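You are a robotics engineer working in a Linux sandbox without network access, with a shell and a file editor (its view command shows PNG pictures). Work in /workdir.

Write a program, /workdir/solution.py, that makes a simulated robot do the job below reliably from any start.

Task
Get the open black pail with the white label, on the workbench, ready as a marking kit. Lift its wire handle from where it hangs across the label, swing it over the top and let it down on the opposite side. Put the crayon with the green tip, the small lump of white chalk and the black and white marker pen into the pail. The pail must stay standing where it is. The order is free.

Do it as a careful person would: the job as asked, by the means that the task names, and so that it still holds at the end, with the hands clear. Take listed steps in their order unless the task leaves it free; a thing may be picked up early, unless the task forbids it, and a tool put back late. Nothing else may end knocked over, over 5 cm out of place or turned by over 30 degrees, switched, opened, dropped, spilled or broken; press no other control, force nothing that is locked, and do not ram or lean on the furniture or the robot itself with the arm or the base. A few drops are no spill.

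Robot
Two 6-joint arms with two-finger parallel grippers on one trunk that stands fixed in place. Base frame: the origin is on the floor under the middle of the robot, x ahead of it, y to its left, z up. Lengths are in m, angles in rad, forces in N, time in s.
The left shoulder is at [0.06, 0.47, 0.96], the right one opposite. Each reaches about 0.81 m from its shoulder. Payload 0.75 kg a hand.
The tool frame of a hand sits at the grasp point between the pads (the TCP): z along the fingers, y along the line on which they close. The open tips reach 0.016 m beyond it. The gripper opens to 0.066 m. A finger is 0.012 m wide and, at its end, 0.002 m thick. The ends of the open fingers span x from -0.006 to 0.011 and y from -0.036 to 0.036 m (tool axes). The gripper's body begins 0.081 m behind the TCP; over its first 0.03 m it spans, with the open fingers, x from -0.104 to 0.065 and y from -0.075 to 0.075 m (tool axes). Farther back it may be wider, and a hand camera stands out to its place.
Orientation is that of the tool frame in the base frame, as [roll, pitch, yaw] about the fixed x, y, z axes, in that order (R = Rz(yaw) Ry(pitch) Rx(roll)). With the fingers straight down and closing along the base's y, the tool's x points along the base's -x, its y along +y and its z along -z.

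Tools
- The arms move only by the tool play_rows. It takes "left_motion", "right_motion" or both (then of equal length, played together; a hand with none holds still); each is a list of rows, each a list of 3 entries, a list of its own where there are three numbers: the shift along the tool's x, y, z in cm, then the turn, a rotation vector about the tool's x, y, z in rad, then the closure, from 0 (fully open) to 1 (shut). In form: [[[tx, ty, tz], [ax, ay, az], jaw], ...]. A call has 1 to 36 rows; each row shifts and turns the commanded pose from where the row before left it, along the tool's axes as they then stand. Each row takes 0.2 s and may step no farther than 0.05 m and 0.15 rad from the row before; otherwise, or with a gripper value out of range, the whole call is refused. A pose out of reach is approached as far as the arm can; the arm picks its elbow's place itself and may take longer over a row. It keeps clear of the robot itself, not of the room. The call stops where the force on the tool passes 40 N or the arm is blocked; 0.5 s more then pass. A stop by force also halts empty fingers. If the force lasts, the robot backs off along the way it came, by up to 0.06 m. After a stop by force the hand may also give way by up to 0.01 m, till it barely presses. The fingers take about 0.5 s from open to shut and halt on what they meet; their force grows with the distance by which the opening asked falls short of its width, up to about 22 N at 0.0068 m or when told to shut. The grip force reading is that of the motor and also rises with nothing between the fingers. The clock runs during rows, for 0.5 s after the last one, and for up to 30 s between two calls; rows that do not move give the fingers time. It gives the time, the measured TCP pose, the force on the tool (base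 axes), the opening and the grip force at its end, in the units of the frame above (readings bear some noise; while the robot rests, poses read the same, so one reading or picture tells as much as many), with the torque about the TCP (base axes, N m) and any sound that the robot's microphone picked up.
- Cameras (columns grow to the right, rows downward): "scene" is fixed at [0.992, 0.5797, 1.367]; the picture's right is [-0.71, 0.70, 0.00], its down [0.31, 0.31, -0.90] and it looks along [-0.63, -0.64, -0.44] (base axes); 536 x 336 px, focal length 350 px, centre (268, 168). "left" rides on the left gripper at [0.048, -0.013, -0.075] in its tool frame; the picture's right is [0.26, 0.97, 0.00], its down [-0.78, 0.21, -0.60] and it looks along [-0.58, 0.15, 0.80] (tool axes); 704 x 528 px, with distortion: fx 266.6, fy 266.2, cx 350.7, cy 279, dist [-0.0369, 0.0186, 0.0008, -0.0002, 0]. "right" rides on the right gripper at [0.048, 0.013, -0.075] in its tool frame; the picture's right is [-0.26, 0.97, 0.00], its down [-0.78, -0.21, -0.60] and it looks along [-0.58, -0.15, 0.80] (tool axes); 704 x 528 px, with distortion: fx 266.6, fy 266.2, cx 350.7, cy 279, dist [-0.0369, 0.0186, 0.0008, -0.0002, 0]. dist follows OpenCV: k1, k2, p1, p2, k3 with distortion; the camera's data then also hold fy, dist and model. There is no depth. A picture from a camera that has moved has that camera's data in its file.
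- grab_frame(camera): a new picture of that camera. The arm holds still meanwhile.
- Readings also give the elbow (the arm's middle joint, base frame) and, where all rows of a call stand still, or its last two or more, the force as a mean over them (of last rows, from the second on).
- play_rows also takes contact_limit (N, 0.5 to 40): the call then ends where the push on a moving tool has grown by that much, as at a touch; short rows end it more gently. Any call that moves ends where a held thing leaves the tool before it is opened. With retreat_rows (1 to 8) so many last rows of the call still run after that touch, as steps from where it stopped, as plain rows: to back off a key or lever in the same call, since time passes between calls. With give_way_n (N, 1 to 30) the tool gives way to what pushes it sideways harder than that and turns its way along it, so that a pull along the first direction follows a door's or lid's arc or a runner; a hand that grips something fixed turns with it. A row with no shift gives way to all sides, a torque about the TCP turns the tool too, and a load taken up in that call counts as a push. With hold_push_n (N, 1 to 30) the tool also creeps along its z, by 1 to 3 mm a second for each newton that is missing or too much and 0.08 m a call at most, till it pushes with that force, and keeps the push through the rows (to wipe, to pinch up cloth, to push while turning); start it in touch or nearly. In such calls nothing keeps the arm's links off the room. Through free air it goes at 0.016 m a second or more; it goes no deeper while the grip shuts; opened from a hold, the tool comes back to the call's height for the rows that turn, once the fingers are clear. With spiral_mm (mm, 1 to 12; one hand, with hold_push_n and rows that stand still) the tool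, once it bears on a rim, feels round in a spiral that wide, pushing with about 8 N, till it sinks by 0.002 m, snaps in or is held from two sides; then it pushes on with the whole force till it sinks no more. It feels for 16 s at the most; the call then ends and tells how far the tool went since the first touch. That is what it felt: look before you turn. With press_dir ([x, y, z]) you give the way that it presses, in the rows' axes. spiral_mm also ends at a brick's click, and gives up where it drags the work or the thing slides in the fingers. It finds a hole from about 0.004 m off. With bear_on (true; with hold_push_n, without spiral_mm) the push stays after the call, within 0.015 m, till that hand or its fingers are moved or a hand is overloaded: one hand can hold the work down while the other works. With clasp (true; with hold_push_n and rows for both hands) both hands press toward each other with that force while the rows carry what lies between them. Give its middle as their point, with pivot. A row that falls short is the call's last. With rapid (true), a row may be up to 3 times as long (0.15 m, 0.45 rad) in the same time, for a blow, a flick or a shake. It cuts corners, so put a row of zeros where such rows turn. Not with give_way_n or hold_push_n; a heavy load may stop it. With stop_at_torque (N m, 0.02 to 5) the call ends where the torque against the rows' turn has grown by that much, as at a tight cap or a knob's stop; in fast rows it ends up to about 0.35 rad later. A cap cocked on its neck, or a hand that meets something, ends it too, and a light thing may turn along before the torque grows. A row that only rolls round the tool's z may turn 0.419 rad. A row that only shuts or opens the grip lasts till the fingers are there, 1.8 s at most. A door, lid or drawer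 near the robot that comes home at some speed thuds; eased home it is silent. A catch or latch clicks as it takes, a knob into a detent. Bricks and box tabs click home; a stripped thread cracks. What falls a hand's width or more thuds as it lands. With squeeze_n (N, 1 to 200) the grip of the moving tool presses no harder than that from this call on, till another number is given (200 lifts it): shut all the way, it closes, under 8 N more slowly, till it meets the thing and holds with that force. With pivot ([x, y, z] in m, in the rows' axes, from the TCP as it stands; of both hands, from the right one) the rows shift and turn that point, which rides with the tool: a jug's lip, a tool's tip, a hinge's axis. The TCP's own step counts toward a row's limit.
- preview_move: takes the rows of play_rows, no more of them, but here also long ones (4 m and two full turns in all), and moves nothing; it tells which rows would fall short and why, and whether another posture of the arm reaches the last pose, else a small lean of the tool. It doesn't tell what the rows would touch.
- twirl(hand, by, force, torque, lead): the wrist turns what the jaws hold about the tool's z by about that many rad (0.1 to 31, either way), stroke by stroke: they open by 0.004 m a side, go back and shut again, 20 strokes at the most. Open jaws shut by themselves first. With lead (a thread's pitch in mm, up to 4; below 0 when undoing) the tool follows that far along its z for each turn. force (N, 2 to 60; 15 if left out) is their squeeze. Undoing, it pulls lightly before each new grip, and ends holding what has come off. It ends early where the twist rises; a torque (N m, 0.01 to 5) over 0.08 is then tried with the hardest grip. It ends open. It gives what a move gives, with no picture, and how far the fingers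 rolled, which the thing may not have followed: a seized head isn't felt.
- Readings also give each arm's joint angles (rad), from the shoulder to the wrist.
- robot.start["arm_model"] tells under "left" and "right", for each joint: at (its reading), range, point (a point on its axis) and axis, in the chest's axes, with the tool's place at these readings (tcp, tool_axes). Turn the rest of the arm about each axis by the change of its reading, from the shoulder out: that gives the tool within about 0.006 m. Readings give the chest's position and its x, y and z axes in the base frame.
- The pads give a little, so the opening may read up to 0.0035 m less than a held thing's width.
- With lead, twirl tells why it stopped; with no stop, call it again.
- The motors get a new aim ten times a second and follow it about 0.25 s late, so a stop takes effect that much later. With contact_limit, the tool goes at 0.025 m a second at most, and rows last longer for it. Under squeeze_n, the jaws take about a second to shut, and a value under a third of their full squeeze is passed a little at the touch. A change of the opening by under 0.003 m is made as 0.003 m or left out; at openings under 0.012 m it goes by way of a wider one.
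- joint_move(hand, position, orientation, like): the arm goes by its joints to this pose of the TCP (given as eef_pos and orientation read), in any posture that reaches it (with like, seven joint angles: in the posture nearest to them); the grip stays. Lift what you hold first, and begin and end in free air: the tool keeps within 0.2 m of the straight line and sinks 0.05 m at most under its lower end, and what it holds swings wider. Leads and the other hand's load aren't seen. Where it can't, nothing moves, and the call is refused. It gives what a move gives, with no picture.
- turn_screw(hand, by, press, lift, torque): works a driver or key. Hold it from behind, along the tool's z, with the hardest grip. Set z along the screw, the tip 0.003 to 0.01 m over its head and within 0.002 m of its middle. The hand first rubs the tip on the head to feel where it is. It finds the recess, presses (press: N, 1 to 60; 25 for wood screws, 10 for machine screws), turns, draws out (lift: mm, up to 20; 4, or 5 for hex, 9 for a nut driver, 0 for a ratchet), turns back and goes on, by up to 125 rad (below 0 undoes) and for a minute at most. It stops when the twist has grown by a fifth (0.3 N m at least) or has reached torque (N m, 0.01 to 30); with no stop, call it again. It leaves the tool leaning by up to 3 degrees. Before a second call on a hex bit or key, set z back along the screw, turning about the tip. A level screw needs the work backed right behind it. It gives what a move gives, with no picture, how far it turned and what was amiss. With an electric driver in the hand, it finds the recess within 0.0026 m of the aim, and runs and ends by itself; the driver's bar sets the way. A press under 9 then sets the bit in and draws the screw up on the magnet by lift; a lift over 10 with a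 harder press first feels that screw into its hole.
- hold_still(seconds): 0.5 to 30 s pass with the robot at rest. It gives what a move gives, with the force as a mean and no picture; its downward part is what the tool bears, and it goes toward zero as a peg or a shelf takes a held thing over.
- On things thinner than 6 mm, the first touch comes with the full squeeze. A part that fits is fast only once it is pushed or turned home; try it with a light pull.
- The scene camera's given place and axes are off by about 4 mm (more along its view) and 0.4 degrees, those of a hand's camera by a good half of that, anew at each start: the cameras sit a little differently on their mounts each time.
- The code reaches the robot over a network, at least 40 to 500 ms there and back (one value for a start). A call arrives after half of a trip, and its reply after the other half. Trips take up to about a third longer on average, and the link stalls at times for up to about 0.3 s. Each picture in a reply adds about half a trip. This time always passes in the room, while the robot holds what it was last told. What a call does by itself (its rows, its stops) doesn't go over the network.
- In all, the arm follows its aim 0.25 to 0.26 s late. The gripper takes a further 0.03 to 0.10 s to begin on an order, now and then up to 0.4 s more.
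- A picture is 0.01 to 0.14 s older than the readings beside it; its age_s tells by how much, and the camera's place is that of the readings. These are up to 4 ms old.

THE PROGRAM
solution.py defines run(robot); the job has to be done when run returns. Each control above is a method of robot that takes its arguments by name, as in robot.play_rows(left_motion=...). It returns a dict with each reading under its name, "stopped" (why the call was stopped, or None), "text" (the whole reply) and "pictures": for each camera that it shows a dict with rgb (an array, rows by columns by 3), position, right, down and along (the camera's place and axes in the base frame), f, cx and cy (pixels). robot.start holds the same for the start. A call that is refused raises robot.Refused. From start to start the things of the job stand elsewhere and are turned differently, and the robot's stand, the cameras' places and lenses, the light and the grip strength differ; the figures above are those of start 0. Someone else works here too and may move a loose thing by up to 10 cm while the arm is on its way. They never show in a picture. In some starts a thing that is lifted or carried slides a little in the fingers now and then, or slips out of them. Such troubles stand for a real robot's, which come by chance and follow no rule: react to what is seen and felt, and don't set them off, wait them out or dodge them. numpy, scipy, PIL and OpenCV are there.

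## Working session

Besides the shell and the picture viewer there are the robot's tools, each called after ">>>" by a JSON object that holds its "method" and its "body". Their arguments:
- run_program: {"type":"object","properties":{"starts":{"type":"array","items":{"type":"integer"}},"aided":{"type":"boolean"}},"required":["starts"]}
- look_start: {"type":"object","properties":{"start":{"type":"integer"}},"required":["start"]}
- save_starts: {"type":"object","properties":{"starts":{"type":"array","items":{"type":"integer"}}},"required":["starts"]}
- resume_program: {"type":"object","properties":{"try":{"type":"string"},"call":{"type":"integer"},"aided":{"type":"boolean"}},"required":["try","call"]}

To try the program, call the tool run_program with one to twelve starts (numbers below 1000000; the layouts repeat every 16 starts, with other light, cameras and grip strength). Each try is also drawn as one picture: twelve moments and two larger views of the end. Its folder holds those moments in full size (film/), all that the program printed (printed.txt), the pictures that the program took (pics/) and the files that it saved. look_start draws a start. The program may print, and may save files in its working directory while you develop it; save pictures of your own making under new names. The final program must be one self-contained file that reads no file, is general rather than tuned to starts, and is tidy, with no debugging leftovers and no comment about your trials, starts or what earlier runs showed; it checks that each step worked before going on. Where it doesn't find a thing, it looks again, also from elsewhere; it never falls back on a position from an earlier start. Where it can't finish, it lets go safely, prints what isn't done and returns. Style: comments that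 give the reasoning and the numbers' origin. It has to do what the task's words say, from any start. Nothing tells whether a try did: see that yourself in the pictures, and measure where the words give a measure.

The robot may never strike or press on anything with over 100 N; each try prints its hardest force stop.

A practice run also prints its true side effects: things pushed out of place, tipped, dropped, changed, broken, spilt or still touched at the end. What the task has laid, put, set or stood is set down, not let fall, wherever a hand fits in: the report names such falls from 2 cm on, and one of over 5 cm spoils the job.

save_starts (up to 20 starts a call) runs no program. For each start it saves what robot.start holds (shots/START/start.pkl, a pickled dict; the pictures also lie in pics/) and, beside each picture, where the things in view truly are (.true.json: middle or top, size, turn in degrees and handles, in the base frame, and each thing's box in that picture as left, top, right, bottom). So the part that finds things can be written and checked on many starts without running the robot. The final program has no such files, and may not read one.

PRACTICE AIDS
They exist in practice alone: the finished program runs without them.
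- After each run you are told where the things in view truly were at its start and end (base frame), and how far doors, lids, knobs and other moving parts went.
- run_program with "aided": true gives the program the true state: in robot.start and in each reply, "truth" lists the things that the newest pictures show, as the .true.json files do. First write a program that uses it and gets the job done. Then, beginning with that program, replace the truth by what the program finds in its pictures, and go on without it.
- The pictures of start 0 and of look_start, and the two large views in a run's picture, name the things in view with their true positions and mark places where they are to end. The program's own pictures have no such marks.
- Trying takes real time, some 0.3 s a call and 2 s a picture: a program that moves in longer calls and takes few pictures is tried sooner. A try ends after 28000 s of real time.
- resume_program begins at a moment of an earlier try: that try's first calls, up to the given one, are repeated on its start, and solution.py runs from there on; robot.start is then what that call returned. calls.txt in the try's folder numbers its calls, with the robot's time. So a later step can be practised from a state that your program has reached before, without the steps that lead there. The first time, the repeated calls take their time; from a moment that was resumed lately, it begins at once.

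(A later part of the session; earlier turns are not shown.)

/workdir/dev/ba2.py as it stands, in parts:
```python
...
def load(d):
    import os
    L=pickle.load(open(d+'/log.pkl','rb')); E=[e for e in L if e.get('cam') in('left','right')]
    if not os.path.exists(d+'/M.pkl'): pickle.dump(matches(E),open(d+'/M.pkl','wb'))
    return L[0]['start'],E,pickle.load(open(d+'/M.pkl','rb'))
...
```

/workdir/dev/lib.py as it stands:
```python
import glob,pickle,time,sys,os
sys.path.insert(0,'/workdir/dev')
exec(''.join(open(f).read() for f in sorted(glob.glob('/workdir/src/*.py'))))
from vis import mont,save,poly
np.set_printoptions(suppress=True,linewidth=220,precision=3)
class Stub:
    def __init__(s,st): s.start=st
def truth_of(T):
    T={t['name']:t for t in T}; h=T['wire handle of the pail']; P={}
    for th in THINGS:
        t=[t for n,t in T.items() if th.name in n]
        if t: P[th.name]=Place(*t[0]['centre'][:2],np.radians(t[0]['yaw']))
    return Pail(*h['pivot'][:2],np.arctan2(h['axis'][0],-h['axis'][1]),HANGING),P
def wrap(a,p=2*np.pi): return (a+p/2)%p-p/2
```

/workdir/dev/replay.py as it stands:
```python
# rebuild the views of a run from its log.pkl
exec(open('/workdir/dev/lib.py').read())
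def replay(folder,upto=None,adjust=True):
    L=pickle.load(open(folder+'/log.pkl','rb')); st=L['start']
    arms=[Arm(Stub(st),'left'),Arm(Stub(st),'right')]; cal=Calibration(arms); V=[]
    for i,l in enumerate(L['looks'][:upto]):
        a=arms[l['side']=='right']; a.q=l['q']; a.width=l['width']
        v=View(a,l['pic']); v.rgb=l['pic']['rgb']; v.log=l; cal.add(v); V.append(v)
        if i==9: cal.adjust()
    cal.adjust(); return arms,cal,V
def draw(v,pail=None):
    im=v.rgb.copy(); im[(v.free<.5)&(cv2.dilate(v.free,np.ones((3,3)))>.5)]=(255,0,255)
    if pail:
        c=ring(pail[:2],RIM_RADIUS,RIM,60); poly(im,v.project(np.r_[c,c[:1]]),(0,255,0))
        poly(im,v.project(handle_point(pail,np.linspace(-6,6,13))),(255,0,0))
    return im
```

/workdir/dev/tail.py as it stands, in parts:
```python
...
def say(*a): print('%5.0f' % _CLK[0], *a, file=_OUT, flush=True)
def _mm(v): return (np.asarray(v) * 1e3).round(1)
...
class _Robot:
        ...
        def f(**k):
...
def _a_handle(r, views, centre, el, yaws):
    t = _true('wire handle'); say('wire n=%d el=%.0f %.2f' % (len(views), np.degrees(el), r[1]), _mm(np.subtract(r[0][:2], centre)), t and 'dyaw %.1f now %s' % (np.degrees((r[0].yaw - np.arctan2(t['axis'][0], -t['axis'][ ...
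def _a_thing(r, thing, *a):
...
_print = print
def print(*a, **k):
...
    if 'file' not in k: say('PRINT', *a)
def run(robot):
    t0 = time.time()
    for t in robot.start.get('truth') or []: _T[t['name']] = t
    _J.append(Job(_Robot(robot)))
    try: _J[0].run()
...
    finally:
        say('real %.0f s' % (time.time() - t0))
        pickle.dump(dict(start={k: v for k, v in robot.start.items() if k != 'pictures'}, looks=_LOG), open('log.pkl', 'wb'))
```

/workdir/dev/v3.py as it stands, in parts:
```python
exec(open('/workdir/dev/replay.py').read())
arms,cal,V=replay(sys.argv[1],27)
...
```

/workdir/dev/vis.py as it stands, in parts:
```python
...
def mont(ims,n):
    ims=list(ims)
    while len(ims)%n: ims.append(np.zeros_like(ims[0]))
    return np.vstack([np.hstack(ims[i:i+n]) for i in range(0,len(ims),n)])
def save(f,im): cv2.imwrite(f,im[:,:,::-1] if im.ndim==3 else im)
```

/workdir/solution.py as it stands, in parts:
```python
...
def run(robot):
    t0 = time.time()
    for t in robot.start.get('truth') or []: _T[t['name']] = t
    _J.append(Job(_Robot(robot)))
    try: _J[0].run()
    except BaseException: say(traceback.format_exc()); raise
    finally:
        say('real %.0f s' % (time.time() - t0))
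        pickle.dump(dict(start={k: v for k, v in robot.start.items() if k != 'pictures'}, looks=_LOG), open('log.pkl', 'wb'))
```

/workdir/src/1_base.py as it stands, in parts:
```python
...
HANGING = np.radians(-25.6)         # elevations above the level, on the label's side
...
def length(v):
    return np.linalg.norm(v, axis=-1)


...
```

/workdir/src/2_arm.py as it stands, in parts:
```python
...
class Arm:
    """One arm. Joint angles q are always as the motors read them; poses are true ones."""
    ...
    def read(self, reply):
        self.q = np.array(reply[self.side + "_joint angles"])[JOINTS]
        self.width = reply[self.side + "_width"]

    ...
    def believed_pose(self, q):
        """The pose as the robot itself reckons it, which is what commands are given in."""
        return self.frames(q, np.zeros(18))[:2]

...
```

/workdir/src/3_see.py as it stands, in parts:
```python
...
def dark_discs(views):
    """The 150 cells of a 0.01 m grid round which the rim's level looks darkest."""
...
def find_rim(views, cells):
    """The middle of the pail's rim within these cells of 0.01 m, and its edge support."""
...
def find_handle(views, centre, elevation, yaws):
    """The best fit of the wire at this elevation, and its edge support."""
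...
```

>>> {"method": "run_program", "body": {"starts": [0,1,3,4,5,6], "aided": true}}

```text
start 0: the program crashed; ended at 567 s after 230 calls; force stops 0; side effects: none; picture: runs/017_start0/film.png
truly, at the start (base frame, m): wire handle of the pail middle [0.494, 0.018, 0.919], turned to -0.0 degrees (shut 0.0, open 170.0); marking crayon middle [0.663, -0.221, 0.808], turned 81.0 degrees; primer pail middle [0.522, 0.074, 0.889], turned 90.0 degrees; lump of chalk middle [0.461, -0.313, 0.807], turned -55.0 degrees; marker pen middle [0.478, 0.253, 0.809], turned 131.0 degrees
truly, at the end (base frame, m): wire handle of the pail middle [0.494, 0.018, 0.919], turned to -0.0 degrees (shut 0.0, open 170.0); marking crayon middle [0.663, -0.221, 0.808], turned 81.0 degrees; primer pail middle [0.522, 0.074, 0.889], turned 90.0 degrees; right bench drawer middle [0.583, -0.17, 0.686], slid to 0.0 (shut 0.0, open 0.33); M8 nut middle [0.726, -0.087, 0.857], turned 4.0 degrees; vice jaw middle [0.435, -0.7, 0.87], slid to -0.0 (shut 0.0, open 0.08); M8 nut middle [0.742, -0.057, 0.826], turned 4.0 degrees; vice screw bar middle [0.36, -0.7, 0.846], turned to -0.0 degrees (shut 0.0, open 200.0); short strap of the bolted bracket middle [0.791, -0.081, 0.826], turned 4.0 degrees; long strap of the bolted bracket middle [0.797, -0.073, 0.832], turned 4.0 degrees; bolted bracket middle [0.799, -0.076, 0.832], turned 4.0 degrees; short strap of the nutless bracket middle [0.793, 0.121, 0.826], turned -6.0 degrees
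truly, parts that move: wire handle of the pail turns from 0 (shut) to 170 (open) degrees: -0 at the start, -0 to -0 on the way, -0 at the end; vice jaw slides from 0 (shut) to 80 (open) mm: -0 at the start, -0 to -0 on the way, -0 at the end; vice screw bar turns from 0 (shut) to 200 (open) degrees: -0 at the start, -0 to -0 on the way, -0 at the end; left bench drawer slides from 0 (shut) to 330 (open) mm: 0 at the start, 0 to 0 on the way, 0 at the end; right bench drawer slides from 0 (shut) to 330 (open) mm: 0 at the start, 0 to 0 on the way, 0 at the end
Setback: the crayon is no longer where it was.
Setback: the crayon is no longer where it was.
Setback: the crayon is no longer where it was.
Setback: the crayon is no longer where it was.
Setback: the crayon is no longer where it was.
Traceback (most recent call last):
  File "solution.py", line 1275, in run
    try: _J[0].run()
         ~~~~~~~~~^^
  File "solution.py", line 1206, in run
    while self.work() if self.attempt(self.survey) else self.may_try("survey"):
          ~~~~~~~~~^^
  File "solution.py", line 1198, in work
    self.attempt(self.swing)
    ~~~~~~~~~~~~^^^^^^^^^^^^
  File "solution.py", line 1174, in attempt
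    step(*arguments)
    ~~~~^^^^^^^^^^^^
  File "solution.py", line 1142, in swing
    find_handle([view], self.pail[:2], HANGING, self.pail.yaw + np.radians(np.arange(-6, 7, 2)))
    ~~~~~~~~~~~^^^^^^^^^^^^^^^^^^^^^^^^^^^^^^^^^^^^^^^^^^^^^^^^^^^^^^^^^^^^^^^^^^^^^^^^^^^^^^^^^
  File "solution.py", line 1230, in g
    r = f(*a, **k); after(r, *a, **k); return r
                    ~~~~~^^^^^^^^^^^^
  File "solution.py", line 1252, in _a_handle
    t = _true('wire handle'); say('wire n=%d el=%.0f %.2f' % (len(views), np.degrees(el), r[1]), _mm(r[0][:2] - centre), t and 'dyaw %.1f now %s' % (np.degrees((r[0].yaw - np.arctan2(t['axis'][0], -t['axis'][1]) + np.pi) % (2 * np.pi) - np.pi), t['now']))
                                                                                                     ~~~~~~~~~^~~~~~~~
TypeError: unsupported operand type(s) for -: 'tuple' and 'tuple'

start 1: the program crashed; ended at 969 s after 423 calls; force stops 0; side effects: none; picture: runs/017_start1/film.png
truly, at the start (base frame, m): wire handle of the pail middle [0.387, 0.158, 0.919], turned to -0.0 degrees (shut 0.0, open 170.0); marking crayon middle [0.565, -0.264, 0.808], turned 78.0 degrees; primer pail middle [0.444, 0.131, 0.889], turned 1.0 degrees; lump of chalk middle [0.609, -0.062, 0.807], turned -75.0 degrees; marker pen middle [0.56, 0.377, 0.809], turned 110.0 degrees; vice jaw middle [0.385, -0.65, 0.87], slid to -0.0 (shut 0.0, open 0.08); vice screw bar middle [0.31, -0.65, 0.846], turned to -0.0 degrees (shut 0.0, open 200.0)
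truly, at the end (base frame, m): wire handle of the pail middle [0.387, 0.158, 0.919], turned to -0.0 degrees (shut 0.0, open 170.0); marking crayon middle [0.581, -0.26, 0.808], turned 90.0 degrees; primer pail middle [0.444, 0.131, 0.889], turned 1.0 degrees; lump of chalk middle [0.609, -0.062, 0.807], turned -75.0 degrees; vice jaw middle [0.385, -0.65, 0.87], slid to -0.0 (shut 0.0, open 0.08); vice screw bar middle [0.31, -0.65, 0.846], turned to -0.0 degrees (shut 0.0, open 200.0); right bench drawer middle [0.533, -0.12, 0.686], slid to 0.0 (shut 0.0, open 0.33); M8 nut middle [0.676, -0.037, 0.857], turned 4.0 degrees; left bench drawer middle [0.533, 0.43, 0.686], slid to 0.0 (shut 0.0, open 0.33)
truly, parts that move: wire handle of the pail turns from 0 (shut) to 170 (open) degrees: -0 at the start, -0 to -0 on the way, -0 at the end; vice jaw slides from 0 (shut) to 80 (open) mm: -0 at the start, -0 to -0 on the way, -0 at the end; vice screw bar turns from 0 (shut) to 200 (open) degrees: -0 at the start, -0 to -0 on the way, -0 at the end; left bench drawer slides from 0 (shut) to 330 (open) mm: 0 at the start, 0 to 0 on the way, 0 at the end; right bench drawer slides from 0 (shut) to 330 (open) mm: 0 at the start, 0 to 0 on the way, 0 at the end
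Setback: the crayon is no longer where it was.
Setback: the fingers met something over the chalk.
Setback: the crayon is no longer where it was.
Setback: the fingers met something over the chalk.
Setback: the fingers met something over the crayon.
Setback: the chalk is no longer where it was.
Setback: the fingers met something over the crayon.
Setback: the fingers met something over the chalk.
Setback: the fingers met something over the crayon.
Setback: the chalk is no longer where it was.
Traceback (most recent call last):
  File "solution.py", line 1275, in run
    try: _J[0].run()
         ~~~~~~~~~^^
  File "solution.py", line 1206, in run
    while self.work() if self.attempt(self.survey) else self.may_try("survey"):
          ~~~~~~~~~^^
  File "solution.py", line 1198, in work
    self.attempt(self.swing)
    ~~~~~~~~~~~~^^^^^^^^^^^^
  File "solution.py", line 1174, in attempt
    step(*arguments)
    ~~~~^^^^^^^^^^^^
  File "solution.py", line 1142, in swing
    find_handle([view], self.pail[:2], HANGING, self.pail.yaw + np.radians(np.arange(-6, 7, 2)))
    ~~~~~~~~~~~^^^^^^^^^^^^^^^^^^^^^^^^^^^^^^^^^^^^^^^^^^^^^^^^^^^^^^^^^^^^^^^^^^^^^^^^^^^^^^^^^
  File "solution.py", line 1230, in g
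    r = f(*a, **k); after(r, *a, **k); return r
                    ~~~~~^^^^^^^^^^^^
  File "solution.py", line 1252, in _a_handle
    t = _true('wire handle'); say('wire n=%d el=%.0f %.2f' % (len(views), np.degrees(el), r[1]), _mm(r[0][:2] - centre), t and 'dyaw %.1f now %s' % (np.degrees((r[0].yaw - np.arctan2(t['axis'][0], -t['axis'][1]) + np.pi) % (2 * np.pi) - np.pi), t['now']))
                                                                                                     ~~~~~~~~~^~~~~~~~
TypeError: unsupported operand type(s) for -: 'tuple' and 'tuple'

start 3: the program crashed; ended at 375 s after 139 calls; force stops 0; side effects: none; picture: runs/017_start3/film.png
truly, at the start (base frame, m): wire handle of the pail middle [0.409, 0.036, 0.919], turned to -0.0 degrees (shut 0.0, open 170.0); marking crayon middle [0.578, -0.256, 0.808], turned -169.0 degrees; primer pail middle [0.457, -0.004, 0.889], turned -13.0 degrees; lump of chalk middle [0.595, -0.172, 0.807], turned -139.0 degrees; marker pen middle [0.58, 0.36, 0.809], turned 137.0 degrees
truly, at the end (base frame, m): wire handle of the pail middle [0.409, 0.036, 0.919], turned to -0.0 degrees (shut 0.0, open 170.0); primer pail middle [0.457, -0.004, 0.889], turned -13.0 degrees; right bench drawer middle [0.533, -0.12, 0.686], slid to 0.0 (shut 0.0, open 0.33); M8 nut middle [0.676, -0.037, 0.857], turned 4.0 degrees; M8 nut middle [0.692, -0.007, 0.826], turned 4.0 degrees
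truly, parts that move: wire handle of the pail turns from 0 (shut) to 170 (open) degrees: -0 at the start, -0 to -0 on the way, -0 at the end; vice jaw slides from 0 (shut) to 80 (open) mm: -0 at the start, -0 to -0 on the way, -0 at the end; vice screw bar turns from 0 (shut) to 200 (open) degrees: -0 at the start, -0 to -0 on the way, -0 at the end; left bench drawer slides from 0 (shut) to 330 (open) mm: 0 at the start, 0 to 0 on the way, 0 at the end; right bench drawer slides from 0 (shut) to 330 (open) mm: 0 at the start, 0 to 0 on the way, 0 at the end
Setback: the chalk is not between the fingers.
Traceback (most recent call last):
  File "solution.py", line 1275, in run
    try: _J[0].run()
         ~~~~~~~~~^^
  File "solution.py", line 1206, in run
    while self.work() if self.attempt(self.survey) else self.may_try("survey"):
          ~~~~~~~~~^^
  File "solution.py", line 1198, in work
    self.attempt(self.swing)
    ~~~~~~~~~~~~^^^^^^^^^^^^
  File "solution.py", line 1174, in attempt
    step(*arguments)
    ~~~~^^^^^^^^^^^^
  File "solution.py", line 1142, in swing
    find_handle([view], self.pail[:2], HANGING, self.pail.yaw + np.radians(np.arange(-6, 7, 2)))
    ~~~~~~~~~~~^^^^^^^^^^^^^^^^^^^^^^^^^^^^^^^^^^^^^^^^^^^^^^^^^^^^^^^^^^^^^^^^^^^^^^^^^^^^^^^^^
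  File "solution.py", line 1230, in g
    r = f(*a, **k); after(r, *a, **k); return r
                    ~~~~~^^^^^^^^^^^^
  File "solution.py", line 1252, in _a_handle
    t = _true('wire handle'); say('wire n=%d el=%.0f %.2f' % (len(views), np.degrees(el), r[1]), _mm(r[0][:2] - centre), t and 'dyaw %.1f now %s' % (np.degrees((r[0].yaw - np.arctan2(t['axis'][0], -t['axis'][1]) + np.pi) % (2 * np.pi) - np.pi), t['now']))
                                                                                                     ~~~~~~~~~^~~~~~~~
TypeError: unsupported operand type(s) for -: 'tuple' and 'tuple'

start 4: the program crashed; ended at 1153 s after 486 calls; force stops 0; side effects: none; picture: runs/017_start4/film.png
truly, at the start (base frame, m): wire handle of the pail middle [0.5, 0.038, 0.919], turned to -0.0 degrees (shut 0.0, open 170.0); marking crayon middle [0.498, -0.152, 0.808], turned -39.0 degrees; primer pail middle [0.441, 0.06, 0.889], turned -174.0 degrees; lump of chalk middle [0.365, -0.259, 0.807], turned 170.0 degrees; marker pen middle [0.505, 0.382, 0.809], turned -164.0 degrees; vice jaw middle [0.335, -0.65, 0.87], slid to -0.0 (shut 0.0, open 0.08); vice screw bar middle [0.26, -0.65, 0.846], turned to -0.0 degrees (shut 0.0, open 200.0)
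truly, at the end (base frame, m): wire handle of the pail middle [0.5, 0.038, 0.919], turned to -0.0 degrees (shut 0.0, open 170.0); marking crayon middle [0.498, -0.152, 0.808], turned -39.0 degrees; primer pail middle [0.441, 0.06, 0.889], turned -174.0 degrees; lump of chalk middle [0.365, -0.259, 0.807], turned 170.0 degrees; marker pen middle [0.462, 0.058, 0.813], turned -94.0 degrees; M8 nut middle [0.626, -0.037, 0.857], turned 4.0 degrees; M8 nut middle [0.642, -0.007, 0.826], turned 4.0 degrees; short strap of the bolted bracket middle [0.691, -0.031, 0.826], turned 4.0 degrees; bolted bracket middle [0.699, -0.026, 0.832], turned 4.0 degrees; long strap of the bolted bracket middle [0.697, -0.023, 0.832], turned 4.0 degrees; scuffed angle middle [0.699, -0.195, 0.825], turned 3.0 degrees; M8 nut middle [0.737, 0.0, 0.826], turned 4.0 degrees; M8 nut middle [0.769, -0.027, 0.857], turned 4.0 degrees; 13 mm spanner middle [0.68, -0.3, 0.804], turned 4.0 degrees; short strap of the nutless bracket middle [0.693, 0.171, 0.826], turned -6.0 degrees; nutless bracket middle [0.701, 0.174, 0.832], turned -6.0 degrees
truly, parts that move: wire handle of the pail turns from 0 (shut) to 170 (open) degrees: -0 at the start, -0 to -0 on the way, -0 at the end; vice jaw slides from 0 (shut) to 80 (open) mm: -0 at the start, -0 to -0 on the way, -0 at the end; vice screw bar turns from 0 (shut) to 200 (open) degrees: -0 at the start, -0 to -0 on the way, -0 at the end; left bench drawer slides from 0 (shut) to 330 (open) mm: 0 at the start, 0 to 0 on the way, 0 at the end; right bench drawer slides from 0 (shut) to 330 (open) mm: 0 at the start, 0 to 0 on the way, 0 at the end
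Setback: the crayon is no longer where it was.
Setback: the crayon is no longer where it was.
Setback: the crayon is no longer where it was.
Setback: the chalk is no longer where it was.
Setback: the chalk is no longer where it was.
Setback: the chalk is no longer where it was.
Setback: the crayon is no longer where it was.
Setback: the crayon is no longer where it was.
Setback: the chalk is no longer where it was.
Setback: the chalk is no longer where it was.
Traceback (most recent call last):
  File "solution.py", line 1275, in run
    try: _J[0].run()
         ~~~~~~~~~^^
  File "solution.py", line 1206, in run
    while self.work() if self.attempt(self.survey) else self.may_try("survey"):
          ~~~~~~~~~^^
  File "solution.py", line 1198, in work
    self.attempt(self.swing)
    ~~~~~~~~~~~~^^^^^^^^^^^^
  File "solution.py", line 1174, in attempt
    step(*arguments)
    ~~~~^^^^^^^^^^^^
  File "solution.py", line 1142, in swing
    find_handle([view], self.pail[:2], HANGING, self.pail.yaw + np.radians(np.arange(-6, 7, 2)))
    ~~~~~~~~~~~^^^^^^^^^^^^^^^^^^^^^^^^^^^^^^^^^^^^^^^^^^^^^^^^^^^^^^^^^^^^^^^^^^^^^^^^^^^^^^^^^
  File "solution.py", line 1230, in g
    r = f(*a, **k); after(r, *a, **k); return r
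                    ~~~~~^^^^^^^^^^^^
  File "solution.py", line 1252, in _a_handle
    t = _true('wire handle'); say('wire n=%d el=%.0f %.2f' % (len(views), np.degrees(el), r[1]), _mm(r[0][:2] - centre), t and 'dyaw %.1f now %s' % (np.degrees((r[0].yaw - np.arctan2(t['axis'][0], -t['axis'][1]) + np.pi) % (2 * np.pi) - np.pi), t['now']))
                                                                                                     ~~~~~~~~~^~~~~~~~
TypeError: unsupported operand type(s) for -: 'tuple' and 'tuple'

start 5: the program crashed; ended at 307 s after 102 calls; force stops 0; side effects: none; picture: runs/017_start5/film.png
truly, at the start (base frame, m): wire handle of the pail middle [0.388, 0.021, 0.919], turned to -0.0 degrees (shut 0.0, open 170.0); marking crayon middle [0.524, -0.307, 0.808], turned 162.0 degrees; primer pail middle [0.416, -0.035, 0.889], turned -36.0 degrees; lump of chalk middle [0.386, -0.301, 0.807], turned 169.0 degrees; marker pen middle [0.472, 0.318, 0.809], turned 92.0 degrees
truly, at the end (base frame, m): wire handle of the pail middle [0.388, 0.021, 0.919], turned to -0.0 degrees (shut 0.0, open 170.0); primer pail middle [0.416, -0.035, 0.889], turned -36.0 degrees; short strap of the nutless bracket middle [0.693, 0.071, 0.826], turned -6.0 degrees; M8 nut middle [0.626, -0.137, 0.857], turned 4.0 degrees; long strap of the nutless bracket middle [0.7, 0.078, 0.832], turned -6.0 degrees; M8 nut middle [0.642, -0.107, 0.826], turned 4.0 degrees; nutless bracket middle [0.701, 0.074, 0.832], turned -6.0 degrees; vice jaw middle [0.335, -0.75, 0.87], slid to -0.0 (shut 0.0, open 0.08); short strap of the three-nut bracket middle [0.691, 0.279, 0.826], turned 8.0 degrees; three-nut bracket middle [0.698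, 0.284, 0.832], turned 8.0 degrees; long strap of the three-nut bracket middle [0.696, 0.287, 0.832], turned 8.0 degrees; long strap of the bolted bracket middle [0.697, -0.123, 0.832], turned 4.0 degrees; vice screw bar middle [0.26, -0.75, 0.846], turned to -0.0 degrees (shut 0.0, open 200.0); short strap of the bolted bracket middle [0.691, -0.131, 0.826], turned 4.0 degrees; bolted bracket middle [0.699, -0.126, 0.832], turned 4.0 degrees; right bench drawer middle [0.483, -0.22, 0.686], slid to 0.0 (shut 0.0, open 0.33)
truly, parts that move: wire handle of the pail turns from 0 (shut) to 170 (open) degrees: -0 at the start, -0 to -0 on the way, -0 at the end; vice jaw slides from 0 (shut) to 80 (open) mm: -0 at the start, -0 to -0 on the way, -0 at the end; vice screw bar turns from 0 (shut) to 200 (open) degrees: -0 at the start, -0 to -0 on the way, -0 at the end; left bench drawer slides from 0 (shut) to 330 (open) mm: 0 at the start, 0 to 0 on the way, 0 at the end; right bench drawer slides from 0 (shut) to 330 (open) mm: 0 at the start, 0 to 0 on the way, 0 at the end
Traceback (most recent call last):
  File "solution.py", line 1275, in run
    try: _J[0].run()
         ~~~~~~~~~^^
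  File "solution.py", line 1206, in run
    while self.work() if self.attempt(self.survey) else self.may_try("survey"):
          ~~~~~~~~~^^
  File "solution.py", line 1198, in work
    self.attempt(self.swing)
    ~~~~~~~~~~~~^^^^^^^^^^^^
  File "solution.py", line 1174, in attempt
    step(*arguments)
    ~~~~^^^^^^^^^^^^
  File "solution.py", line 1142, in swing
    find_handle([view], self.pail[:2], HANGING, self.pail.yaw + np.radians(np.arange(-6, 7, 2)))
    ~~~~~~~~~~~^^^^^^^^^^^^^^^^^^^^^^^^^^^^^^^^^^^^^^^^^^^^^^^^^^^^^^^^^^^^^^^^^^^^^^^^^^^^^^^^^
  File "solution.py", line 1230, in g
    r = f(*a, **k); after(r, *a, **k); return r
                    ~~~~~^^^^^^^^^^^^
  File "solution.py", line 1252, in _a_handle
    t = _true('wire handle'); say('wire n=%d el=%.0f %.2f' % (len(views), np.degrees(el), r[1]), _mm(r[0][:2] - centre), t and 'dyaw %.1f now %s' % (np.degrees((r[0].yaw - np.arctan2(t['axis'][0], -t['axis'][1]) + np.pi) % (2 * np.pi) - np.pi), t['now']))
                                                                                                     ~~~~~~~~~^~~~~~~~
TypeError: unsupported operand type(s) for -: 'tuple' and 'tuple'

start 6: the program crashed; ended at 287 s after 100 calls; force stops 0; side effects: none; picture: runs/017_start6/film.png
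truly, at the start (base frame, m): wire handle of the pail middle [0.43, 0.102, 0.919], turned to -0.0 degrees (shut 0.0, open 170.0); marking crayon middle [0.471, -0.272, 0.808], turned -99.0 degrees; primer pail middle [0.393, 0.052, 0.889], turned -100.0 degrees; lump of chalk middle [0.307, -0.156, 0.807], turned -60.0 degrees; marker pen middle [0.369, 0.348, 0.809], turned -118.0 degrees; M8 nut middle [0.576, -0.087, 0.857], turned 4.0 degrees
truly, at the end (base frame, m): wire handle of the pail middle [0.43, 0.102, 0.919], turned to -0.0 degrees (shut 0.0, open 170.0); primer pail middle [0.393, 0.052, 0.889], turned -100.0 degrees; long strap of the nutless bracket middle [0.65, 0.128, 0.832], turned -6.0 degrees; short strap of the nutless bracket middle [0.643, 0.121, 0.826], turned -6.0 degrees; short strap of the three-nut bracket middle [0.641, 0.329, 0.826], turned 8.0 degrees; nutless bracket middle [0.651, 0.124, 0.832], turned -6.0 degrees; three-nut bracket middle [0.648, 0.334, 0.832], turned 8.0 degrees; long strap of the three-nut bracket middle [0.646, 0.337, 0.832], turned 8.0 degrees; M8 nut middle [0.592, -0.057, 0.826], turned 4.0 degrees; M8 nut middle [0.576, -0.087, 0.857], turned 4.0 degrees; short strap of the bolted bracket middle [0.638, 0.491, 0.826], turned -7.0 degrees; M8 nut middle [0.792, 0.161, 0.807], turned 148.0 degrees; bolted bracket middle [0.647, 0.494, 0.832], turned -7.0 degrees; long strap of the bolted bracket middle [0.647, -0.073, 0.832], turned 4.0 degrees; M8 nut middle [0.687, -0.05, 0.826], turned 4.0 degrees; long strap of the bolted bracket middle [0.645, 0.498, 0.832], turned -7.0 degrees
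truly, parts that move: wire handle of the pail turns from 0 (shut) to 170 (open) degrees: -0 at the start, -0 to -0 on the way, -0 at the end; vice jaw slides from 0 (shut) to 80 (open) mm: -0 at the start, -0 to -0 on the way, -0 at the end; vice screw bar turns from 0 (shut) to 200 (open) degrees: -0 at the start, -0 to -0 on the way, -0 at the end; left bench drawer slides from 0 (shut) to 330 (open) mm: 0 at the start, 0 to 0 on the way, 0 at the end; right bench drawer slides from 0 (shut) to 330 (open) mm: 0 at the start, 0 to 0 on the way, 0 at the end
Traceback (most recent call last):
  File "solution.py", line 1275, in run
    try: _J[0].run()
         ~~~~~~~~~^^
  File "solution.py", line 1206, in run
    while self.work() if self.attempt(self.survey) else self.may_try("survey"):
          ~~~~~~~~~^^
  File "solution.py", line 1198, in work
    self.attempt(self.swing)
    ~~~~~~~~~~~~^^^^^^^^^^^^
  File "solution.py", line 1174, in attempt
    step(*arguments)
    ~~~~^^^^^^^^^^^^
  File "solution.py", line 1142, in swing
    find_handle([view], self.pail[:2], HANGING, self.pail.yaw + np.radians(np.arange(-6, 7, 2)))
    ~~~~~~~~~~~^^^^^^^^^^^^^^^^^^^^^^^^^^^^^^^^^^^^^^^^^^^^^^^^^^^^^^^^^^^^^^^^^^^^^^^^^^^^^^^^^
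  File "solution.py", line 1230, in g
    r = f(*a, **k); after(r, *a, **k); return r
                    ~~~~~^^^^^^^^^^^^
  File "solution.py", line 1252, in _a_handle
    t = _true('wire handle'); say('wire n=%d el=%.0f %.2f' % (len(views), np.degrees(el), r[1]), _mm(r[0][:2] - centre), t and 'dyaw %.1f now %s' % (np.degrees((r[0].yaw - np.arctan2(t['axis'][0], -t['axis'][1]) + np.pi) % (2 * np.pi) - np.pi), t['now']))
                                                                                                     ~~~~~~~~~^~~~~~~~
TypeError: unsupported operand type(s) for -: 'tuple' and 'tuple'
```

```bash
cd /workdir && python3 - <<'E'
s=open('/workdir/dev/tail.py').read()
s=s.replace("        r = f(*a, **k); after(r, *a, **k); return r","""        r = f(*a, **k)
        try: after(r, *a, **k)
        except Exception as e: say('LOGERR', name, e)
        return r""")
s=s.replace("_mm(r[0][:2] - centre)","_mm(np.subtract(r[0][:2], centre))")
s=s.replace("except BaseException: say(traceback.format_exc()); raise","except BaseException: say(traceback.format_exc()); _print('CRASH')")
s=s.replace("""    _print(*a, **k)
    if 'file' not in k: say('PRINT', *a)""","""    if 'file' in k or 'Setback' not in str(a[0]): _print(*a, **k)
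    if 'file' not in k: say('PRINT', *a)""")
open('/workdir/dev/tail.py','w').write(s)
E
for s in 0 1 4; do echo == $s; grep -v -e '^ *File' -e '\^\^' runs/017_start$s/out.txt | grep -v -e 'follow' -e heard | head -n 19 | cut -c1-170; done
```

```text
== 0
   56 rim n=10 0.64 vs truth [-2.9  4.5] vs last None
   56 wire n=10 el=-26 0.40 [-1.2 -2. ] dyaw 1.2 now -0.0
   56 thing marker [(0.89, [-5.0, 2.0]), (0.89, [-5.0, 2.0]), (0.44, [236.0, 124.0])] dyaw 0
   56 thing crayon [(0.88, [1.0, 5.0]), (0.31, [-118.0, -438.0]), (0.25, [-177.0, 461.0])] dyaw -4
   56 thing chalk [(0.86, [1.0, 3.0]), (0.56, [251.0, 464.0]), (0.52, [9.0, 568.0])] dyaw -2
   56 survey edge 0.420 [5, 5] [-1.7  0.3  0.   2.4  2.3  0.2] [ 0.7  0.5 -0.5  0.  -0.9  3.7] [ 3.5  0.4 -0.4] [ 1.7 -0.3 -2.2] call 25
   56 plan grasp l 0.0 [-0.    0.   -0.   -0.    0.02]
   68 thing marker [(0.92, [-7.0, 5.0]), (0.92, [-7.0, 5.0]), (0.34, [-47.0, -111.0])] dyaw 1
   68 plan grasp l 0.0 [0.   0.   0.   0.   0.02]
   68 plan drop_ l 6.4 [ 2.48 -0.66  0.15  0.01  0.01 -0.01  0.28]
   76   grip 0.0161
   92 rim n=1 0.26 vs truth [-0.6  3.1] vs last [3.5 0.6]
   98 plan peek_ l 0.0 [ 0.   -0.   -2.59 -0.03  0.34]
  110 plan grasp r 5.4 [-0.06  0.93  0.12 -1.    0.01]
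  122 thing crayon [(0.46, [-2.0, -11.0]), (0.2, [3.0, 12.0]), (0.2, [186.0, 857.0])] dyaw -12
  122 PRINT Setback: the crayon is no longer where it was.
  185 rim n=10 0.62 vs truth [-1.9  4.2] vs last [2.2 1.7]
  185 wire n=10 el=-26 0.45 [-1.9 -2. ] dyaw 0.7 now -0.0
  185 wire n=10 el=144 0.16 [2.  1.3] dyaw 34.7 now -0.0
== 1
   64 rim n=10 0.60 vs truth [0.1 6.2] vs last None
   64 wire n=10 el=-26 0.46 [-2.  2.] dyaw 2.0 now -0.0
   64 thing marker [(0.89, [-4.0, 7.0]), (0.89, [-4.0, 7.0]), (0.38, [-146.0, -1036.0])] dyaw 0
   64 thing crayon [(0.9, [4.0, 6.0]), (0.36, [-146.0, -387.0]), (0.26, [323.0, 541.0])] dyaw -3
   64 thing chalk [(0.87, [0.0, 7.0]), (0.55, [-54.0, 448.0]), (0.54, [54.0, 44.0])] dyaw -4
   64 survey edge 0.376 [5, 5] [ 0.1 -0.2 -0.  -3.   0.9 -0.2] [-0.3  0.7 -0.5  1.8 -1.1  4.1] [ 1.4 -0.5  0.8] [ 0.8  0.5 -0.8] call 30
   64 plan grasp l 0.0 [ 3.14 -0.    0.    0.    0.02]
   74 thing marker [(0.88, [-2.0, 6.0]), (0.88, [-2.0, 6.0]), (0.38, [30.0, -400.0])] dyaw 0
   74 plan grasp l 0.0 [3.14 0.   0.   0.   0.02]
   74 plan drop_ l 6.4 [-0.85  0.59 -0.02 -0.   -0.   -0.01  0.25]
   83   grip 0.0160
   90 rim n=1 0.26 vs truth [-0.9  7.5] vs last [ 1.  -0.7]
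   97 plan peek_ l 0.0 [ 0.    0.   -3.14 -0.51  0.34]
  104 plan grasp r 0.0 [-3.14  0.    0.    0.    0.02]
  115 thing crayon [(0.44, [4.0, 4.0]), (0.25, [-202.0, -220.0]), (0.25, [-202.0, -256.0])] dyaw -0
  115 PRINT Setback: the crayon is no longer where it was.
  200 rim n=10 0.59 vs truth [-1.1  4.6] vs last [ 0.8 -3.7]
  200 wire n=10 el=-26 0.48 [-1.2  2. ] dyaw 1.4 now -0.0
  200 wire n=10 el=144 0.05 [-2. -2.] dyaw 28.7 now -0.0
== 4
   65 rim n=10 0.57 vs truth [-8.6 -0.5] vs last None
   65 wire n=10 el=-26 0.41 [ 0.7 -1.7] dyaw 1.4 now -0.0
   65 thing marker [(0.87, [-7.0, 2.0]), (0.87, [-7.0, 2.0]), (0.42, [339.0, 196.0])] dyaw -1
   65 thing crayon [(0.91, [-11.0, -0.0]), (0.34, [-87.0, -444.0]), (0.28, [334.0, 402.0])] dyaw 3
   65 thing chalk [(0.62, [-11.0, -2.0]), (0.55, [239.0, 233.0]), (0.47, [479.0, 839.0])] dyaw 0
   65 survey edge 0.316 [5, 5] [ 0.6 -0.4 -0.4 -2.1  2.8  2.7] [ 0.9 -0.6  0.4 -2.7  2.2 -2. ] [-0.5  3.3 -0.7] [ 2.2  0.9 -3.2] call 30
   65 plan grasp l 0.0 [-3.14  0.    0.   -0.    0.02]
   76 thing marker [(0.89, [-7.0, 1.0]), (0.89, [-7.0, 0.0]), (0.4, [383.0, 263.0])] dyaw -1
   76 plan grasp l 0.0 [-3.14  0.   -0.   -0.    0.02]
   76 plan drop_ l 6.4 [ 1.31 -0.59 -0.01 -0.    0.   -0.01  0.05]
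   84   grip 0.0161
   93 rim n=1 0.27 vs truth [-10.2  -2.7] vs last [-2.2 -0.5]
  100 plan peek_ l 0.0 [ 0.   -0.   -2.64 -0.07  0.34]
  105 plan grasp l 37.2 [ 0.46  0.95  0.2  -1.    0.01]
  105 plan grasp r 0.0 [-3.14 -0.   -0.    0.    0.02]
  120 thing crayon [(0.17, [-166.0, -82.0]), (0.15, [54.0, 750.0]), (0.15, [53.0, 738.0])] dyaw -31
  120 PRINT Setback: the crayon is no longer where it was.
  199 rim n=10 0.58 vs truth [-9.1  0.2] vs last [-1.1  2.3]
  199 wire n=10 el=-26 0.36 [ 1.7 -1.6] dyaw 0.6 now -0.0
```

```bash
cd /workdir && cat > dev/v4.py <<'E'
exec(open('/workdir/dev/replay.py').read())
ims=[]
for d,i in (('017_start0',13),('017_start1',13),('017_start4',13)):
    arms,cal,V=replay('runs/'+d,i+1); v=V[i]; print(v.log['caller'])
    S=V[:10]; c,s=find_rim(S,dark_discs(S)); pail,_=find_handle(S,c,HANGING,np.radians(np.arange(0,360,2)))
    ims.append([draw(v,pail),np.dstack([np.clip(128+150*v.colours[...,0],0,255).astype(np.uint8)]*3)])
save('m.png',cv2.resize(mont([x[0] for x in ims]+[x[1] for x in ims],3),None,fx=.7,fy=.7,interpolation=cv2.INTER_AREA))
E
python3 dev/v4.py
```

```text
['attempt', 'stow', 'approach', 'look']
['attempt', 'stow', 'approach', 'look']
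['attempt', 'stow', 'approach', 'look']
```

View /workdir/m.png

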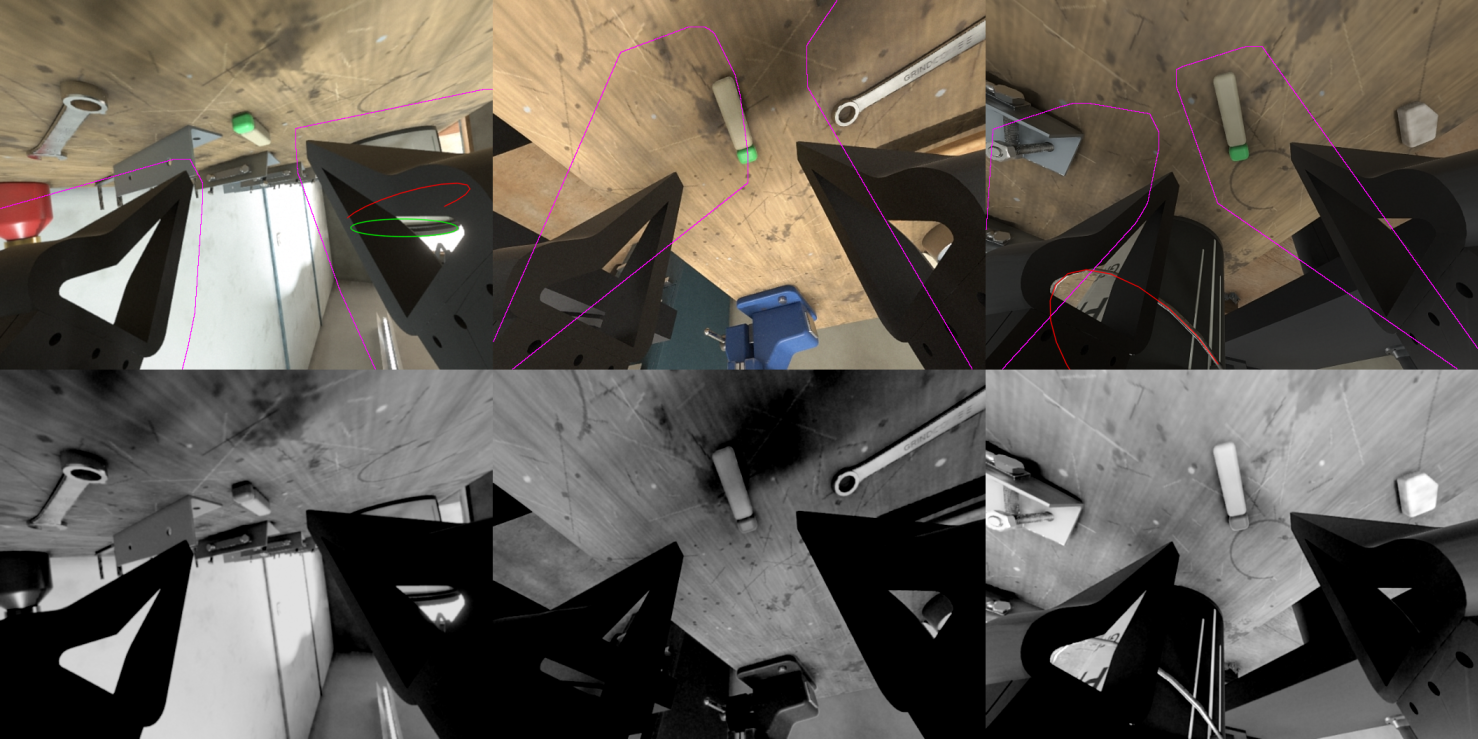

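```bash
cd /workdir && cat > dev/v5.py <<'E'
exec(open('/workdir/dev/lib.py').read())
for d in sys.argv[1:]:
    L=pickle.load(open(d+'/log.pkl','rb')); st=L['start']; arms=[Arm(Stub(st),'left'),Arm(Stub(st),'right')]; ref={}
    for i,l in enumerate(L['looks']):
        a=arms[l['side']=='right']; p,R=a.believed_pose(l['q']); pic=l['pic']
        ax=Rotation.from_matrix(np.array([pic[w] for w in('right','down','along')]).T).as_matrix(); m=(pic['position']-p)@R; M=R.T@ax
        m0,M0=ref.setdefault(a.side,(m,M)); dm=(m-m0)*1e3; dr=np.degrees(Rotation.from_matrix(M@M0.T).as_rotvec())
        if length(dm)>1.5 or length(dr)>.4: print(d[-7:],i,a.side[0],l['caller'][-2],l['call'],l['q'].round(2),dm.round(1),dr.round(1))
E
python3 dev/v5.py runs/017_start{0,1,3,4,5,6} | cut -c1-150 | head -n 40; sed -n 45,56p runs/017_start4/calls.txt | cut -c1-200
```

```text
_start0 1 l survey 7 [ 1.19  0.32  0.92 -0.19  1.72  0.79] [ 1.3  0.6 -1.1] [-0.  0.  0.]
_start0 2 l survey 9 [ 0.23 -0.17  1.79  0.22  0.94  0.15] [ 1.1  0.8 -1.1] [-0.   0.1 -0. ]
_start0 3 l survey 11 [0.04 0.2  1.03 0.84 1.88 1.91] [ 0.   2.3 -0.3] [-0.1  0.  -0. ]
_start0 4 l survey 13 [ 0.1  -0.22  1.54  0.45  1.55  0.39] [ 0.9  1.7 -0.3] [-0.1  0.1 -0.1]
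_start0 7 r survey 21 [ 0.23 -0.16  1.78  0.22  0.94  0.15] [-0.  -1.9 -1.1] [ 0.  -0.1 -0. ]
_start0 8 r survey 23 [0.04 0.2  1.02 0.84 1.88 1.92] [-1.5 -1.7 -0.9] [ 0.1 -0.1 -0.1]
_start0 9 r survey 25 [ 0.1  -0.23  1.54  0.45  1.54  0.39] [-0.3 -1.9 -0.6] [ 0.  -0.1 -0. ]
_start0 10 l approach 29 [ 0.51  0.44  1.47 -0.05  1.19  2.77] [-0.8  1.4 -0.7] [-0.1  0.1 -0.1]
_start0 11 l check_rim 36 [ 0.8   0.36  1.23 -0.32  0.88 -2.89] [-1.   1.1 -0.9] [-0.1 -0.1 -0.1]
_start0 12 l peek 43 [0.67 0.52 0.96 0.2  1.07 2.45] [-0.2  2.2 -1.2] [-0.1  0.1 -0.1]
_start0 15 l survey 59 [ 1.2   0.26  0.93 -0.24  1.71  0.66] [ 1.2  0.4 -1. ] [-0.1  0.   0. ]
_start0 16 l survey 61 [ 0.33 -0.25  1.79  0.16  0.8   0.14] [ 0.7  1.1 -1.7] [-0.1 -0.  -0. ]
_start0 17 l survey 63 [0.18 0.13 1.05 0.78 1.88 1.75] [ 0.2  2.2 -0.8] [-0.1  0.  -0.1]
_start0 18 l survey 65 [ 0.2  -0.27  1.54  0.4   1.52  0.42] [ 1.4  1.3 -0.9] [-0.1  0.1  0.1]
_start0 20 r survey 71 [ 1.1   0.26  0.94 -0.19  1.82  0.95] [ 0.5 -1.5 -0.6] [-0.  -0.  -0.1]
_start0 21 r survey 73 [ 0.14 -0.19  1.79  0.22  1.01  0.12] [ 0.1 -1.8 -1.1] [-0.  -0.2 -0.1]
_start0 22 r survey 75 [0.12 0.17 1.04 0.84 1.98 1.92] [-1.8 -1.7 -0.6] [ 0.  -0.1  0. ]
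_start0 23 r survey 77 [ 0.06 -0.32  1.55  0.45  1.63  0.49] [-0.4 -2.1 -0.6] [ 0. -0. -0.]
_start0 24 r approach 80 [ 0.37  0.34  1.64 -0.    1.18  1.3 ] [-1.1 -1.6 -0.2] [-0.  -0.1 -0.1]
_start0 25 r check_rim 86 [ 0.94  0.63  0.93 -0.25  0.84  0.34] [ 0.1 -0.7 -1.8] [-0.  -0.1 -0. ]
_start0 26 r peek 92 [ 0.87  0.7   0.88 -0.01  0.73  2.84] [-1.6 -1.7 -1.5] [ 0.  -0.1 -0.1]
_start0 27 r approach 96 [-0.01  0.68  1.48  1.2   0.91 -2.02] [ 0.3 -0.8 -1.6] [ 0.1 -0.1 -0.1]
_start0 29 l survey 108 [ 1.31  0.27  0.94 -0.24  1.61  0.78] [ 1.2  0.3 -1.2] [0. 0. 0.]
_start0 30 l survey 110 [ 0.37 -0.2   1.8   0.17  0.89  0.2 ] [ 0.9  1.1 -1.5] [-0.1 -0.1  0.1]
_start0 31 l survey 112 [0.1  0.16 1.03 0.79 1.83 2.03] [-0.7  1.8 -0.4] [-0.1  0.  -0. ]
_start0 32 l survey 114 [ 0.17 -0.26  1.54  0.4   1.59  0.68] [ 0.9  1.4 -0.5] [-0.1  0.1  0. ]
_start0 34 r survey 120 [ 1.26  0.23  0.91 -0.19  1.74  1.01] [ 0.7 -1.4 -0.6] [-0.  -0.1 -0.1]
_start0 35 r survey 122 [ 0.18 -0.19  1.8   0.22  1.03  0.29] [ 0.3 -2.1 -0.7] [-0.  0. -0.]
_start0 36 r survey 124 [-0.01  0.14  1.05  0.84  1.82  1.66] [-1.3 -2.3 -1.4] [-0.1 -0.1 -0.1]
_start0 37 r survey 126 [ 0.1  -0.29  1.54  0.45  1.63  0.43] [ 0.  -2.4 -0.4] [ 0.  -0.  -0.2]
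_start0 38 r approach 129 [ 0.02  0.65  1.52  1.24  0.84 -2.04] [ 0.9 -0.2 -1.2] [-0.  -0.  -0.1]
_start0 41 l survey 143 [ 0.26 -0.18  1.79  0.16  0.92  0.43] [ 0.8  1.9 -0.8] [-0.1  0.1 -0. ]
_start0 42 l survey 145 [0.   0.19 1.05 0.79 1.77 1.93] [-0.2  1.6 -1. ] [-0.1  0.  -0.1]
_start0 43 l survey 147 [ 0.16 -0.26  1.56  0.4   1.43  0.54] [ 1.   1.8 -0.5] [-0.2  0.   0.1]
_start0 45 r survey 153 [ 1.26  0.25  0.95 -0.19  1.7   0.82] [ 0.2 -1.6 -0.2] [ 0.1 -0.  -0. ]
_start0 46 r survey 155 [ 0.27 -0.21  1.78  0.21  0.94  0.13] [ 0.5 -1.9 -0.9] [-0. -0. -0.]
_start0 47 r survey 157 [0.1  0.19 1.05 0.83 1.86 2.14] [-2.1 -1.4 -1. ] [ 0.2 -0.   0.1]
_start0 48 r survey 159 [ 0.15 -0.28  1.55  0.45  1.65  0.07] [ 0.4 -1.8 -0.7] [ 0.  -0.1 -0. ]
_start0 52 l survey 176 [ 0.37 -0.27  1.8   0.16  0.84  0.11] [ 0.8  0.8 -1.3] [-0.1  0.   0. ]
_start0 53 l survey 178 [-0.    0.18  1.06  0.79  1.76  1.94] [-0.4  1.9 -0.3] [-0.1  0.  -0. ]
45 101.8 s play_rows
46 104.0 s play_rows
47 105.0 s play_rows
48 105.0 s grab_frame
49 107.2 s play_rows
50 112.2 s play_rows
51 119.8 s play_rows
52 119.9 s grab_frame
53 121.7 s joint_move
54 122.5 s play_rows
55 124.7 s play_rows
56 129.5 s play_rowsTraceback (most recent call last):
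  File "/workdir/dev/v5.py", line 8, in <module>
    if length(dm)>1.5 or length(dr)>.4: print(d[-7:],i,a.side[0],l['caller'][-2],l['call'],l['q'].round(2),dm.round(1),dr.round(1))
                                        ~~~~~^^^^^^^^^^^^^^^^^^^^^^^^^^^^^^^^^^^^^^^^^^^^^^^^^^^^^^^^^^^^^^^^^^^^^^^^^^^^^^^^^^^^^^
BrokenPipeError: [Errno 32] Broken pipe
```

```bash
cd /workdir && sed -i 's/length(dm)>1.5 or length(dr)>.4/length(dm)>4 or length(dr)>.5/' dev/v5.py; python3 dev/v5.py runs/017_start{0,1,3,4,5,6} | cut -c1-150 | head -n 14
```

```text
_start1 6 r survey 24 [ 1.19  0.32  0.92 -0.18  1.72  0.79] [  -1.8 -129.   -60.7] [ 0.1 -0.   0.1]
_start1 7 r survey 26 [ 0.22 -0.2   1.81  0.23  0.95  0.14] [ 31.6 -86.6 -54.9] [ 0.1 -0.1 -0.1]
_start1 8 r survey 28 [0.05 0.2  1.04 0.84 1.88 1.92] [ -10.7 -158.3  -23.4] [-0.1  0.  -0. ]
_start1 9 r survey 30 [ 0.1  -0.26  1.58  0.46  1.55  0.39] [ 46.2 -99.5 -25.1] [ 0.  -0.1 -0. ]
_start1 13 r approach 51 [ 0.4   0.76  0.9  -0.04  1.5   2.15] [ -59.  -112.   -73.4] [0.  0.  0.2]
_start1 19 r survey 81 [ 0.7  -0.28  1.71 -0.25  1.83 -1.32] [-9.1  2.8  8.3] [-0.  0.  0.]
_start1 20 r survey 83 [ 1.24  0.25  0.97 -0.22  1.78  0.96] [  -8.9 -139.5  -53.8] [ 0.  -0.   0.1]
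_start1 21 r survey 85 [ 0.3  -0.26  1.87  0.18  1.03 -0.21] [ 37.4 -63.9 -44.8] [0.1 0.  0.1]
_start1 22 r survey 87 [-0.01  0.14  1.07  0.8   1.89  1.94] [ -16.9 -159.4  -22.6] [-0.  -0.1  0.2]
_start1 23 r survey 89 [ 0.12 -0.4   1.63  0.41  1.52  0.58] [  39.7 -117.4  -23.8] [ 0.1 -0.1 -0. ]
_start1 24 r approach 92 [0.39 0.85 0.93 0.65 1.09 1.65] [   6.5 -100.3  -69.9] [ 0.1 -0.1  0.1]
_start1 30 r survey 124 [ 0.58 -0.32  1.77 -0.26  1.73 -1.05] [11.2 -4.9  3.6] [0.  0.1 0. ]
_start1 31 r survey 126 [ 1.18  0.23  0.99 -0.22  1.64  0.85] [  -5.9 -131.6  -60.4] [ 0.1 -0.   0.1]
_start1 32 r survey 128 [ 0.32 -0.38  1.94  0.18  0.94  0.12] [ 37.4 -88.5 -47.8] [0.1 0.  0.1]
```

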